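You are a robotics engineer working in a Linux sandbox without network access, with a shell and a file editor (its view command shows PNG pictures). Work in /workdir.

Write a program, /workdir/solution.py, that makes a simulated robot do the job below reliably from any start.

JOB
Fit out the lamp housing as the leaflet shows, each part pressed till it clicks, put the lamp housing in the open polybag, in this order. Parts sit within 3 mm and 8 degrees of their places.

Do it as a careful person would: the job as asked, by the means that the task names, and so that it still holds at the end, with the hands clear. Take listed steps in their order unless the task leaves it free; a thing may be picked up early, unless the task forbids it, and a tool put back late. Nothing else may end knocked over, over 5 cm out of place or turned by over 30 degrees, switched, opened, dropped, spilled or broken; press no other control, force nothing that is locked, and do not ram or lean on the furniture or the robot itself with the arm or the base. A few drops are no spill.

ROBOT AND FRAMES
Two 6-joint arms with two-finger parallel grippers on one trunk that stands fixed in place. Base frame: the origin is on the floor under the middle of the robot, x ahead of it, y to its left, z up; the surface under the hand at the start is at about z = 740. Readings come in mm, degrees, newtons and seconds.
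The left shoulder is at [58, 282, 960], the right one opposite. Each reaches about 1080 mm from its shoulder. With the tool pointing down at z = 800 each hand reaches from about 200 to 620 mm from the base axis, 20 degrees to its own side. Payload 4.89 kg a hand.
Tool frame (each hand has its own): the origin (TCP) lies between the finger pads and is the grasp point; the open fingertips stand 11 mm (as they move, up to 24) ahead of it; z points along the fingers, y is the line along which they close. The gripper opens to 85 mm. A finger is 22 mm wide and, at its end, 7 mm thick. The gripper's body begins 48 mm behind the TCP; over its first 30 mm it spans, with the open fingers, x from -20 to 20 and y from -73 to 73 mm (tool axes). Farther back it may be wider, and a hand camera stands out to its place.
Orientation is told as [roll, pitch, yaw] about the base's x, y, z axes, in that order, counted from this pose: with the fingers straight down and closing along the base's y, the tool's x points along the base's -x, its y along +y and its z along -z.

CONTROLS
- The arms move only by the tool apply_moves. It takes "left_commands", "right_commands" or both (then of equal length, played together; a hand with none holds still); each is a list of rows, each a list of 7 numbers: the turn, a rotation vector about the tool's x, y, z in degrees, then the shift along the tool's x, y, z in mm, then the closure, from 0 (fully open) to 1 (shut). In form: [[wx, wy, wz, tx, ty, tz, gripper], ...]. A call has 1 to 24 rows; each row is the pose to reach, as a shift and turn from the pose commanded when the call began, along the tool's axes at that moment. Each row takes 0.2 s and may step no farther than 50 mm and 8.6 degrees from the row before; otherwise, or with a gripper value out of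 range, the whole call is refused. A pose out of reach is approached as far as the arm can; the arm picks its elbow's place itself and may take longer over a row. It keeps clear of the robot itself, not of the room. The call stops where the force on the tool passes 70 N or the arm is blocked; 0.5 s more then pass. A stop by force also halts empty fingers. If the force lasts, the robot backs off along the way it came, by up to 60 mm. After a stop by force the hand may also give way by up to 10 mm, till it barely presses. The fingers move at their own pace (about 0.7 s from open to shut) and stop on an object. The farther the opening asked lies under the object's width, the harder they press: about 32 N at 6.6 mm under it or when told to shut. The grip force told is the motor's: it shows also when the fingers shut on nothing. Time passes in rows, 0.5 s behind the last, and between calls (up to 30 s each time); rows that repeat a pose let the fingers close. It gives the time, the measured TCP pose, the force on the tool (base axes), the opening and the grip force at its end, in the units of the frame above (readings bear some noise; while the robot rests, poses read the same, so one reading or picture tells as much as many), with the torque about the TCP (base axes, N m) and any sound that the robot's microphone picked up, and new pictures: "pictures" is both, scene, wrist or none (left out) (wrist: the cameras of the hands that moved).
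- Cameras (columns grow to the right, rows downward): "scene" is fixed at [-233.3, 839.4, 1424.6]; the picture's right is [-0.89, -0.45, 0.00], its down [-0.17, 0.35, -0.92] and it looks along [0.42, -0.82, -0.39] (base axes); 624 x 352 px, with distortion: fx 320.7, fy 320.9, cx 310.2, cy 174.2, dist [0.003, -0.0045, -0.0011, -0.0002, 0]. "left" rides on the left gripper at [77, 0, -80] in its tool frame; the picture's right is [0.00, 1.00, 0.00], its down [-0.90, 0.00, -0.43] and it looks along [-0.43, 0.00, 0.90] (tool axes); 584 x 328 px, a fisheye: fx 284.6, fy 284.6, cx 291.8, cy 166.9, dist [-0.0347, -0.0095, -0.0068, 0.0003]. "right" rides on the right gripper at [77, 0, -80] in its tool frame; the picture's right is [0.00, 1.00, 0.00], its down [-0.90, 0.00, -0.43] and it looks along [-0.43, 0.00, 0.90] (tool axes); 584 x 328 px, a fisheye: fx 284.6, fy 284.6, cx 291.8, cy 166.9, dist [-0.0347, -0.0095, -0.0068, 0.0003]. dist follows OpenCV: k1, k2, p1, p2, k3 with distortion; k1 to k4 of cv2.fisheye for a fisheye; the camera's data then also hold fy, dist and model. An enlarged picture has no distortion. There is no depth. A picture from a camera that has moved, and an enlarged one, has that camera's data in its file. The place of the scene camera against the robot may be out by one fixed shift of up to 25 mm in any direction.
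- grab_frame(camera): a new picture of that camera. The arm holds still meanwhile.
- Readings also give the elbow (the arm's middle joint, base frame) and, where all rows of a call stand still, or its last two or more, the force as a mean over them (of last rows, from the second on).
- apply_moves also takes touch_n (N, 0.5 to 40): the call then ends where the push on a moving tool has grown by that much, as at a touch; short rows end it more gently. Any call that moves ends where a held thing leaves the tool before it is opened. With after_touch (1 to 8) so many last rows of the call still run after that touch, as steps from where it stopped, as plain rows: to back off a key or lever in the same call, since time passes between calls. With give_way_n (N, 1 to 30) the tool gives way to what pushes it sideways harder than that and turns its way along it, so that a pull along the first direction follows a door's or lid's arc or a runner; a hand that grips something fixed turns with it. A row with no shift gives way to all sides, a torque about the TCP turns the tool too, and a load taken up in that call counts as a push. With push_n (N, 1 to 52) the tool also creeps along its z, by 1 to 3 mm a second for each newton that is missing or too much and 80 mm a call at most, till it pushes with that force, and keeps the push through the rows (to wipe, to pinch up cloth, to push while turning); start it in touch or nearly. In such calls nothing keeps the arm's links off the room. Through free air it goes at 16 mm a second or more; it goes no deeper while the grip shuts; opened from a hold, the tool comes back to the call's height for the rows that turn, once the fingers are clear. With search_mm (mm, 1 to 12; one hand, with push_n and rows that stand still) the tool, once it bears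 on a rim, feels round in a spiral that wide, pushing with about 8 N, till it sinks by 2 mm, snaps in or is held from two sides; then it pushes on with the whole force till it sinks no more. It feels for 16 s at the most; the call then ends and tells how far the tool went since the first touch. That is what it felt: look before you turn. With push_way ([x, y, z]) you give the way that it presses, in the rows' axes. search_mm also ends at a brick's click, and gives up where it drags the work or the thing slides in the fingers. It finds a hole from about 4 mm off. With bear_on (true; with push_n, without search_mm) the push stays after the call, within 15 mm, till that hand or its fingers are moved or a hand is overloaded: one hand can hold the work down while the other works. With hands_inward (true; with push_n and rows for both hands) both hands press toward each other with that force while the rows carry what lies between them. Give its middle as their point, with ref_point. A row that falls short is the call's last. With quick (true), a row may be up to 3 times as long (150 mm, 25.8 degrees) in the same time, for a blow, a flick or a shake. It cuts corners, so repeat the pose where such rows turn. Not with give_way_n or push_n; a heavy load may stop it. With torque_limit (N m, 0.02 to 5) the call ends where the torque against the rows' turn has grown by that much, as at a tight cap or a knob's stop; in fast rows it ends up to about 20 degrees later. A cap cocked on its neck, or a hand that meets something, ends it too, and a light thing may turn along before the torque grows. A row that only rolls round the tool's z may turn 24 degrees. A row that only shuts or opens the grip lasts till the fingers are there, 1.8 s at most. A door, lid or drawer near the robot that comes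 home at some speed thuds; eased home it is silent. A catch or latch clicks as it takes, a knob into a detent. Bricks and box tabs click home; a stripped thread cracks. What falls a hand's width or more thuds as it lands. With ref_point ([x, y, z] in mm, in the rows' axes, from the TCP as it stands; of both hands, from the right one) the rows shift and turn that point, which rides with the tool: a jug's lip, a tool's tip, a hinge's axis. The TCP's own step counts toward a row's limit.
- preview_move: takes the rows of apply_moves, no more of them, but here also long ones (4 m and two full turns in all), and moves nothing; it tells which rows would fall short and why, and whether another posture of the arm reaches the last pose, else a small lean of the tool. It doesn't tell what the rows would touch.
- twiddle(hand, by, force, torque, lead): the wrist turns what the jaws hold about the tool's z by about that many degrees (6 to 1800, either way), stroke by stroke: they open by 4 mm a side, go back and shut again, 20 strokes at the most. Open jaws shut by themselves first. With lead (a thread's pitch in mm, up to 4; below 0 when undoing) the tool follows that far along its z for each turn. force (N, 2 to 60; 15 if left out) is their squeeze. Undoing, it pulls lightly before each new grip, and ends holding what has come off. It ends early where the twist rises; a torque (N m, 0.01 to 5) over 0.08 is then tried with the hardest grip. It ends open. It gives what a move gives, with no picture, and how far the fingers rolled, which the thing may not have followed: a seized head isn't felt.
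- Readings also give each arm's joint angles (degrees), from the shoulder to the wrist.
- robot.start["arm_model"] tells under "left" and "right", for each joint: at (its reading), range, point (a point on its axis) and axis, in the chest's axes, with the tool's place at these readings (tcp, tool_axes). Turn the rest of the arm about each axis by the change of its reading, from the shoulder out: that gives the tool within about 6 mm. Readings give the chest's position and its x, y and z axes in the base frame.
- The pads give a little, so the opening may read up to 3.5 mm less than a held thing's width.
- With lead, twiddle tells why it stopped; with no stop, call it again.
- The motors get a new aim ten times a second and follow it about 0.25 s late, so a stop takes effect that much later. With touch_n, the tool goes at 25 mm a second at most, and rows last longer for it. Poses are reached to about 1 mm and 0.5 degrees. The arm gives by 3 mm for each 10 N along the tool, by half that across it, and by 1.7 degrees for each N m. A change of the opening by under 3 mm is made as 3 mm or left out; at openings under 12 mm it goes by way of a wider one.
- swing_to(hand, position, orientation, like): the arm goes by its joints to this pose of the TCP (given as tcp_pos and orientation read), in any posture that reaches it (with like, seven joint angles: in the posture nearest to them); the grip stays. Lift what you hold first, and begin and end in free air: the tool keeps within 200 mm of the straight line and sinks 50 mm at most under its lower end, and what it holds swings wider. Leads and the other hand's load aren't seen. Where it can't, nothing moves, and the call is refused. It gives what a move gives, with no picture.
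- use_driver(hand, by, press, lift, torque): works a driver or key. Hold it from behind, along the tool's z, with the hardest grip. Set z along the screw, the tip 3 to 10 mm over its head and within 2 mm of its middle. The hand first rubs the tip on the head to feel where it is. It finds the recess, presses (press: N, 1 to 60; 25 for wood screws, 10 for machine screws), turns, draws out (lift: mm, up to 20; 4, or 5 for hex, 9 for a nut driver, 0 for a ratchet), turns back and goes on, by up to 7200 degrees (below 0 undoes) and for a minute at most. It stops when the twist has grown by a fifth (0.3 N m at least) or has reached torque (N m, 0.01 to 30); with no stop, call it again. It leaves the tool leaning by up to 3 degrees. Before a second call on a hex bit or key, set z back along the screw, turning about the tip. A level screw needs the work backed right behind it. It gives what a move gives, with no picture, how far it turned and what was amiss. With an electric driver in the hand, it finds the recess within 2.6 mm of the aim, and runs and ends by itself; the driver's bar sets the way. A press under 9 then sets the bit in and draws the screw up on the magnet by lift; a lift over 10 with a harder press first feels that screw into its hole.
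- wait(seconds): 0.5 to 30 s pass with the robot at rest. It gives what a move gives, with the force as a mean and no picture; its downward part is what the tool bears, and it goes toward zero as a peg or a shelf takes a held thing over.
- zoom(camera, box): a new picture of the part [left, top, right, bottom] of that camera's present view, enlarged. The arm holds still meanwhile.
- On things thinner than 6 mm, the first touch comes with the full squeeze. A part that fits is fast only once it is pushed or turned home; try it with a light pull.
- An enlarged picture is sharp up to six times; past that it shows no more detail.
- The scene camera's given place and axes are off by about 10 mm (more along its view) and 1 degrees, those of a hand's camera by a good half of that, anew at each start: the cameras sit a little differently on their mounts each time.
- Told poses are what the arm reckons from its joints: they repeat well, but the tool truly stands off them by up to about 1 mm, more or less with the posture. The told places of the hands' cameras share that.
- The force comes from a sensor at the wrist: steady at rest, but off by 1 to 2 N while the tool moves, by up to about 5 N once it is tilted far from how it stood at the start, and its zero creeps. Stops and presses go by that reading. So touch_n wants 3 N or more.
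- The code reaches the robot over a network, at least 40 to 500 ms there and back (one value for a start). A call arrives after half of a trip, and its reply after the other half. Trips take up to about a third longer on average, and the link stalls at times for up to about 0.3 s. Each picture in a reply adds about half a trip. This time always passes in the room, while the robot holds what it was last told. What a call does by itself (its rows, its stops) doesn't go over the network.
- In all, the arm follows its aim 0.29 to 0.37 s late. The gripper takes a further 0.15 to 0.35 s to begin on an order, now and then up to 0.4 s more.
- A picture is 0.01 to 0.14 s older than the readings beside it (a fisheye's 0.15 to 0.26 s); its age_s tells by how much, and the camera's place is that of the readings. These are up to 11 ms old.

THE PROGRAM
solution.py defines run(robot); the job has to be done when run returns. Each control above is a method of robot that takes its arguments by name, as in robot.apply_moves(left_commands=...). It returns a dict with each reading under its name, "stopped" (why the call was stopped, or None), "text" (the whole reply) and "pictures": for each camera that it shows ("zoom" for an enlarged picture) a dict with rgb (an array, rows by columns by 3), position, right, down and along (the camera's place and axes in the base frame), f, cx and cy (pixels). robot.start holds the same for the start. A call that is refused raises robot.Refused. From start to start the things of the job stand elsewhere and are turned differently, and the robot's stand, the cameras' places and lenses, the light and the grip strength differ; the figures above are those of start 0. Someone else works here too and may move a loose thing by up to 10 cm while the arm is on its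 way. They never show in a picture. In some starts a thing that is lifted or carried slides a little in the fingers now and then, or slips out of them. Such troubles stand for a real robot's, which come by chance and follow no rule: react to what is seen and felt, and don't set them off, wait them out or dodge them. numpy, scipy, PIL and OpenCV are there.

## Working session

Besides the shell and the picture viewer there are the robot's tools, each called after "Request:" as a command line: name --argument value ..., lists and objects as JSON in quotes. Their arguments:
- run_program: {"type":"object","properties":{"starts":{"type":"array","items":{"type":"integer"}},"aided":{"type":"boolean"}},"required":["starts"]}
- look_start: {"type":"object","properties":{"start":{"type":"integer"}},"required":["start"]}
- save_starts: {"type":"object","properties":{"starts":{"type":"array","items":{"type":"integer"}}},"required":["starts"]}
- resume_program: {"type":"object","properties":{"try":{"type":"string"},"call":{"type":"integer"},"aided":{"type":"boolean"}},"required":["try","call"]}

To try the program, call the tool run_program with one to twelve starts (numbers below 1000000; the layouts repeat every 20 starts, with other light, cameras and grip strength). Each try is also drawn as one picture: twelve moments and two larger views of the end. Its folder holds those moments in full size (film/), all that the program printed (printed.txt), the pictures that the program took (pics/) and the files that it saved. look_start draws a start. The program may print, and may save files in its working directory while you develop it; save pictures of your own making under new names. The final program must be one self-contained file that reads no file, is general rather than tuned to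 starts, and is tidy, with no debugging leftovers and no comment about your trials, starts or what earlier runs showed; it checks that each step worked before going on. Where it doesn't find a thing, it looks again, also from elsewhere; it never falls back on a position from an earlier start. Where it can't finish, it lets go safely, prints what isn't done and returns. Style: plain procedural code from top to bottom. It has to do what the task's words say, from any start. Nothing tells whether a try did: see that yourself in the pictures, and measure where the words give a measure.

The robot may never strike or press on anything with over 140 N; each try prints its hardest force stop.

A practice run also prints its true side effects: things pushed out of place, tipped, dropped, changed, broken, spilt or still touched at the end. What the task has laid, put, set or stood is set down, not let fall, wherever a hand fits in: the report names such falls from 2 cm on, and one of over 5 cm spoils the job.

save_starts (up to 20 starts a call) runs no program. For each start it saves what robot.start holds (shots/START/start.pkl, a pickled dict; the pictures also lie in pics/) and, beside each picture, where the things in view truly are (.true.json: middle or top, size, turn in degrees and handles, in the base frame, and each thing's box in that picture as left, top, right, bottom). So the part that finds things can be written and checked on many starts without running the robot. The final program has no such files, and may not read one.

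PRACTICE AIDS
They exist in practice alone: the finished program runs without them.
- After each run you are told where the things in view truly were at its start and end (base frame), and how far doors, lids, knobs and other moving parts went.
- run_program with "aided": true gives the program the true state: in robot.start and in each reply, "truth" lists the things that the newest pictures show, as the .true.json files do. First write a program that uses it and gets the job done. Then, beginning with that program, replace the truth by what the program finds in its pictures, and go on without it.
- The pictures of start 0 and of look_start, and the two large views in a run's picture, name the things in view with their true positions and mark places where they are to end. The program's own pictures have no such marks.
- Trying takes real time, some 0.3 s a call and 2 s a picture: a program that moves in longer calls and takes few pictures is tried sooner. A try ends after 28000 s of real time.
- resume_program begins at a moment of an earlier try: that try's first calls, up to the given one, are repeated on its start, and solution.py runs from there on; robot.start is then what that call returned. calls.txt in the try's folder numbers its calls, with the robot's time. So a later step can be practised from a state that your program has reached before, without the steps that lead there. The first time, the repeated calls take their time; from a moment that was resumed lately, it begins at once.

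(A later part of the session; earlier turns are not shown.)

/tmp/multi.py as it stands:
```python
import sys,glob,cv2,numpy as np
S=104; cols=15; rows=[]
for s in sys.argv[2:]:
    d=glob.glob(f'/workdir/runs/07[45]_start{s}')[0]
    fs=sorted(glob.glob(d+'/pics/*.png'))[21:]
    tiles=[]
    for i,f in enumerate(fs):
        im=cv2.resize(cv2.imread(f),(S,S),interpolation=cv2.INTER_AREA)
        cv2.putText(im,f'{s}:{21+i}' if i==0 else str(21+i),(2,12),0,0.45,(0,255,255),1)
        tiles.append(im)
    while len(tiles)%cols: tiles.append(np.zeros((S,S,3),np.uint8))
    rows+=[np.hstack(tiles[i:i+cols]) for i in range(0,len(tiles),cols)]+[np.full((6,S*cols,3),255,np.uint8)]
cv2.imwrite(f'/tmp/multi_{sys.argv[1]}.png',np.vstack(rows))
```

View /tmp/multi_a.png

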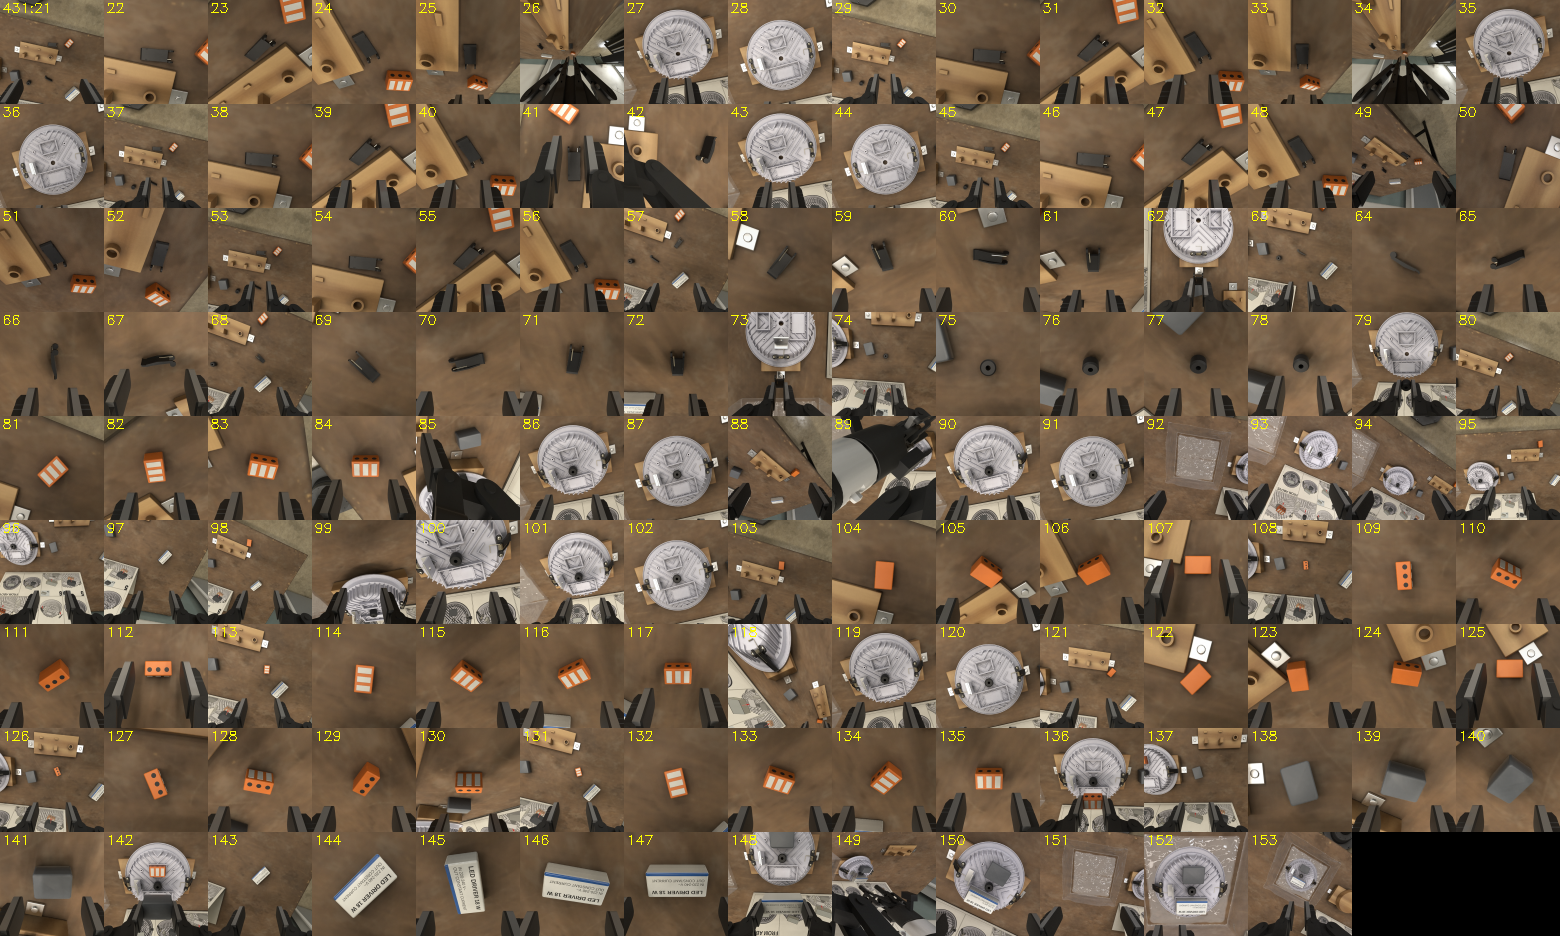

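View /tmp/multi_b.png

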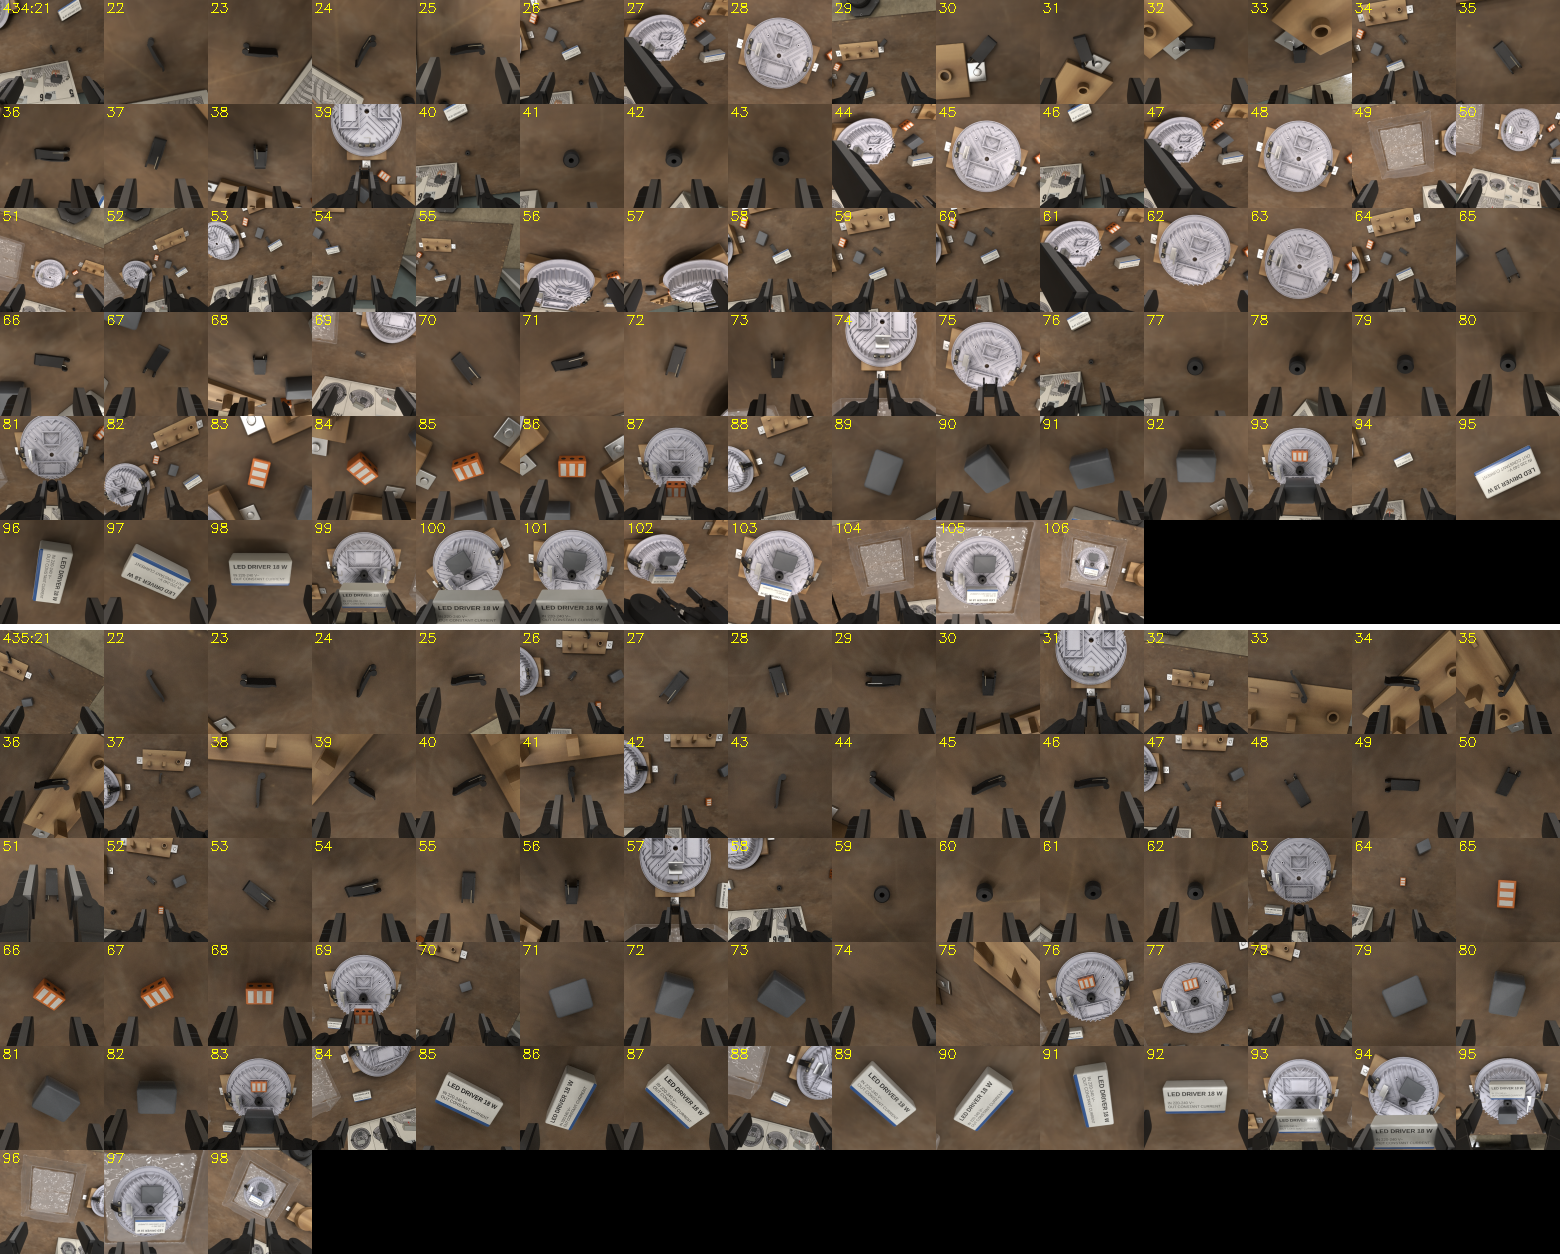

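View /tmp/multi_c.png

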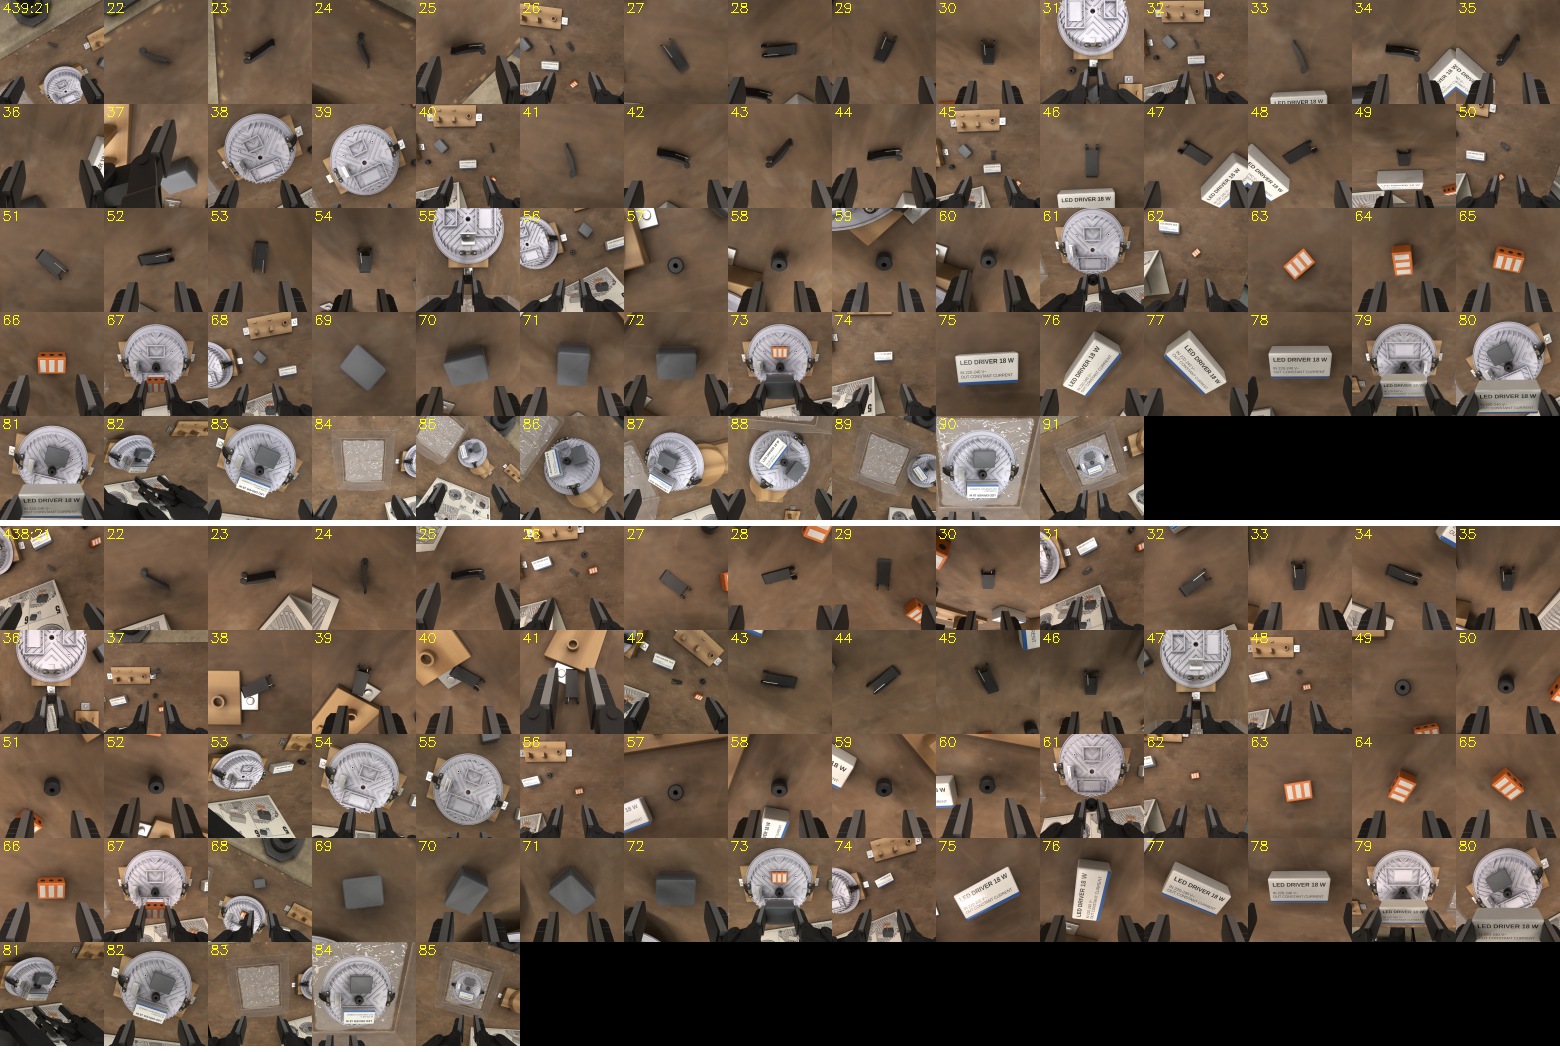

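View /tmp/multi_d.png

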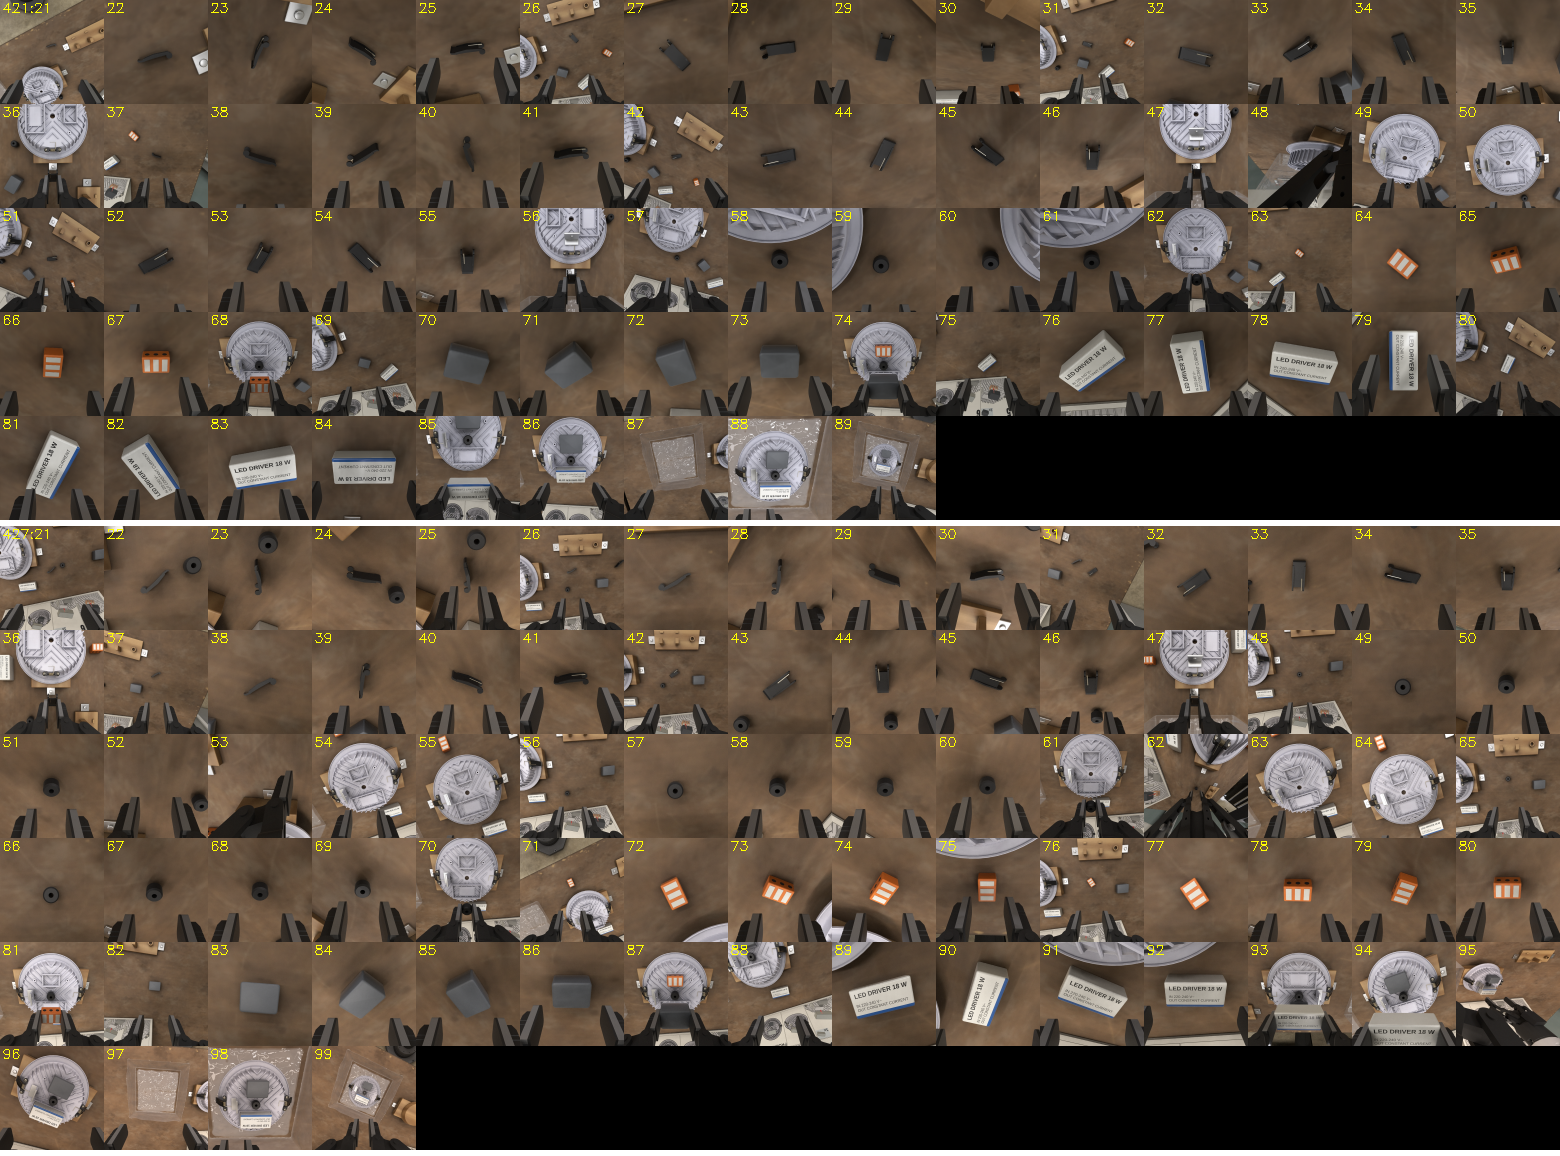

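```bash
cd /workdir && python3 /tmp/multi.py e 433 424 429; python3 /tmp/multi.py g 423 436 441; md5sum solution.py runs/07[45]_start*/solution.py | cut -c1-32 | sort | uniq -c
```

```text
     25 1352ef24bd17e870e448f6fc5c3698df
```

View /tmp/multi_e.png

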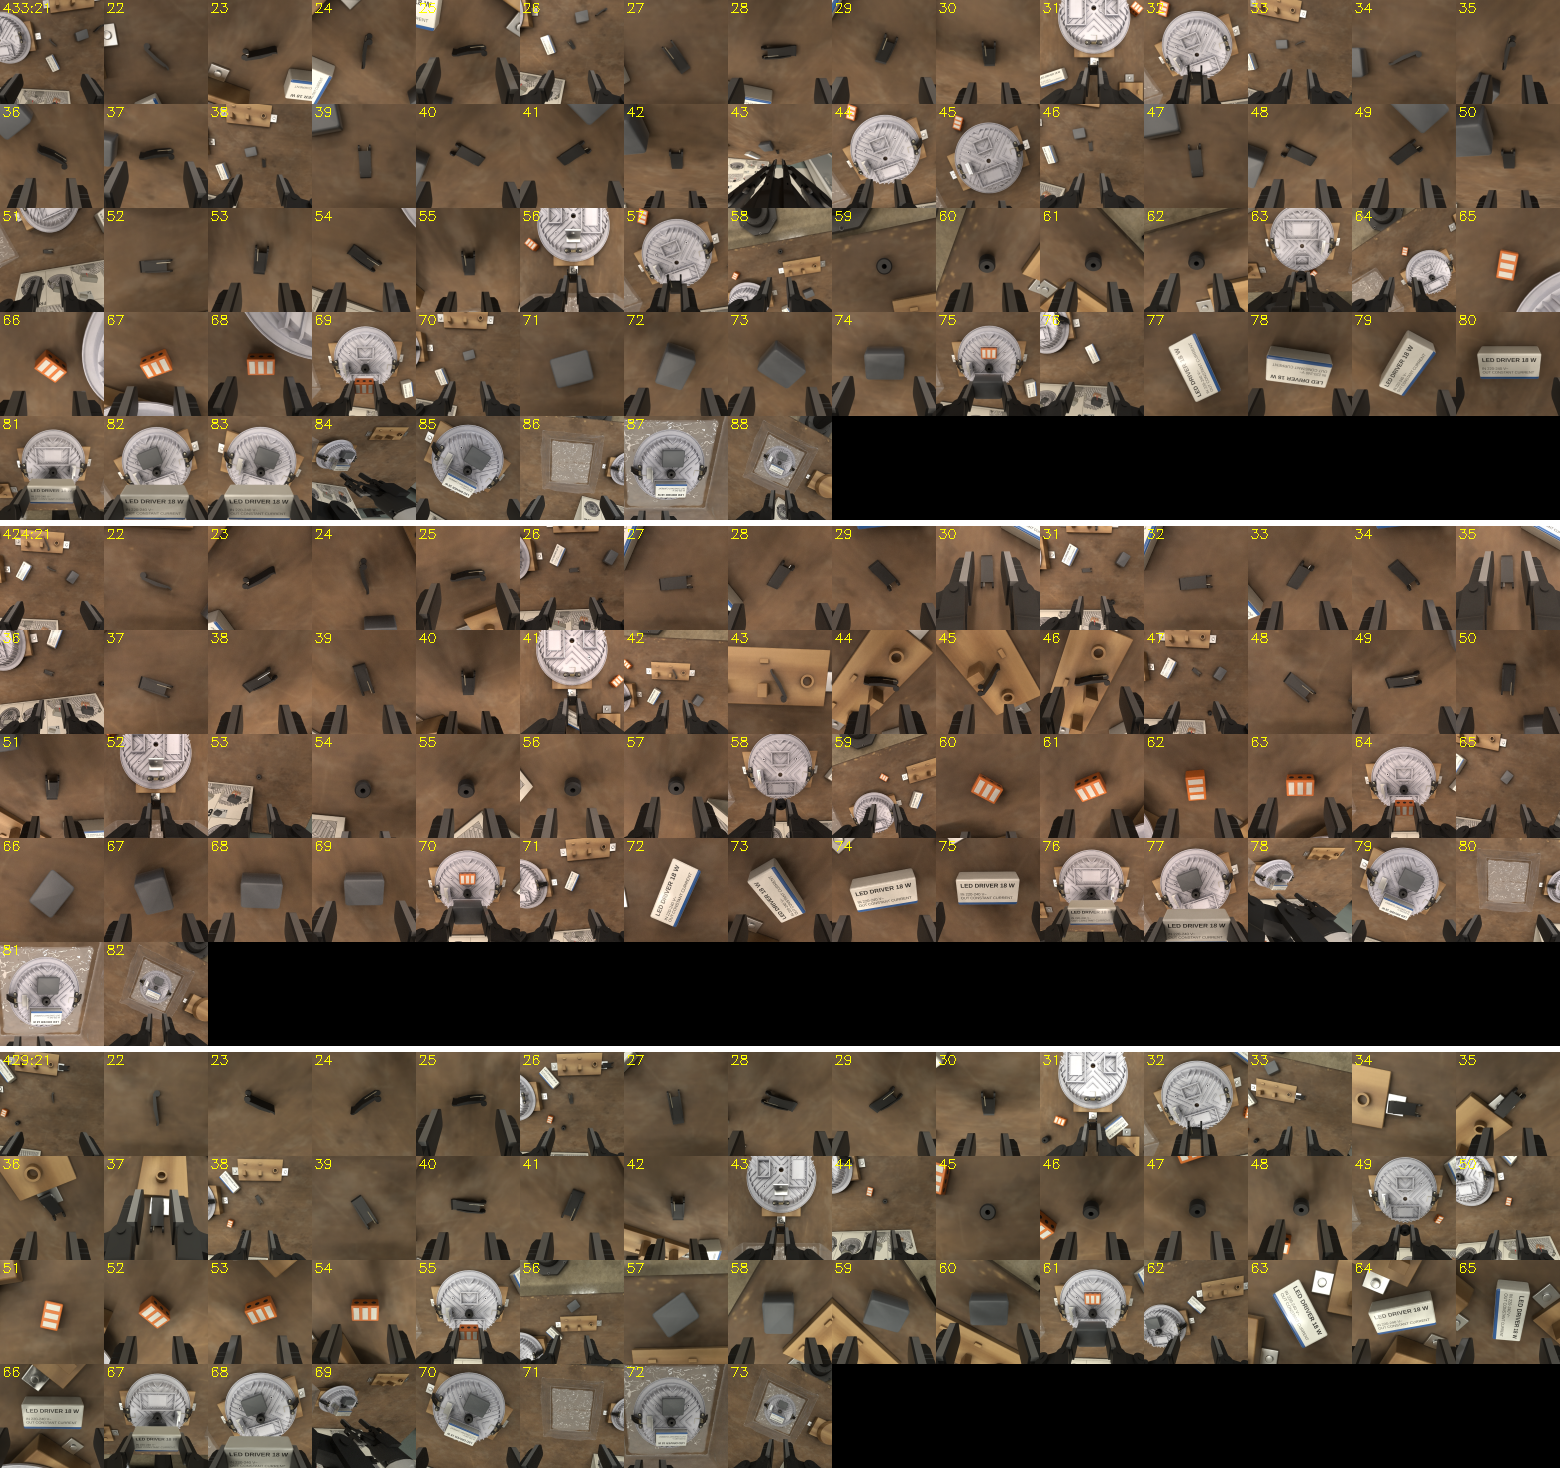

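View /tmp/multi_f.png

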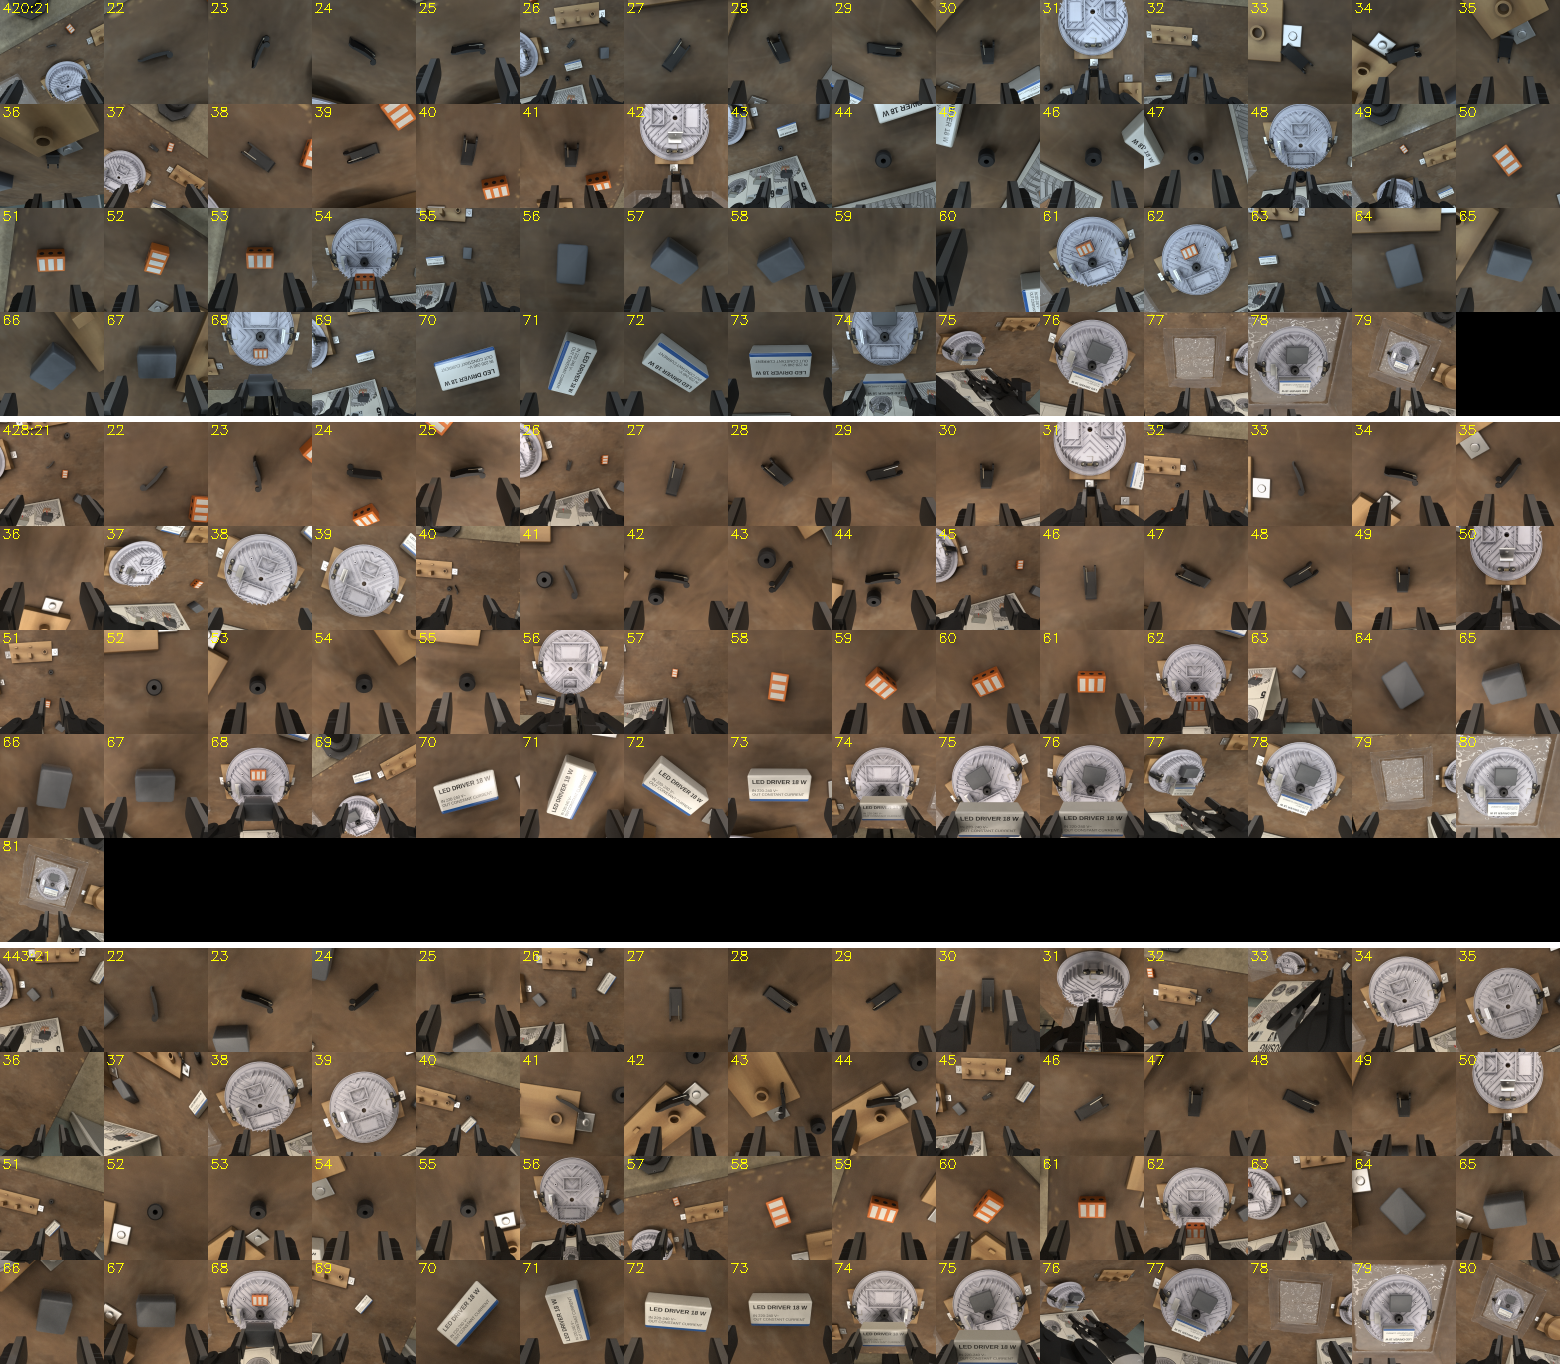

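View /tmp/multi_g.png

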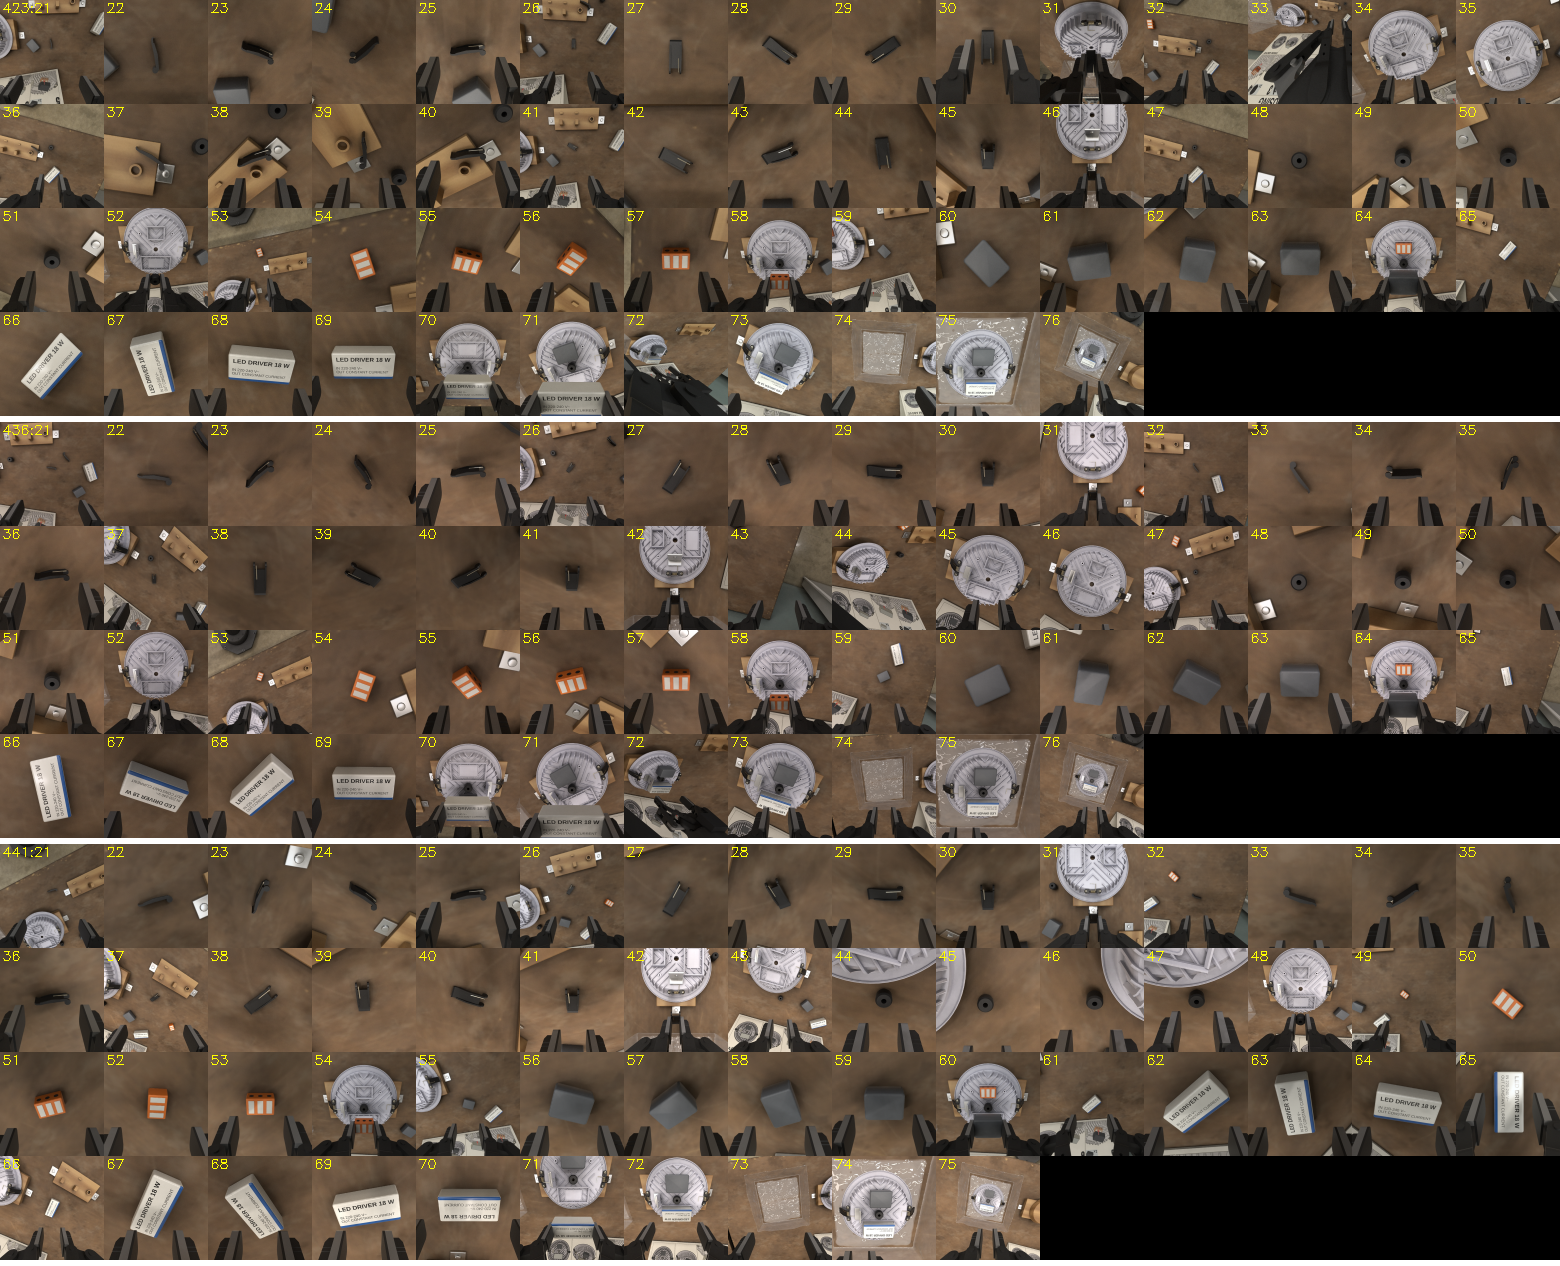

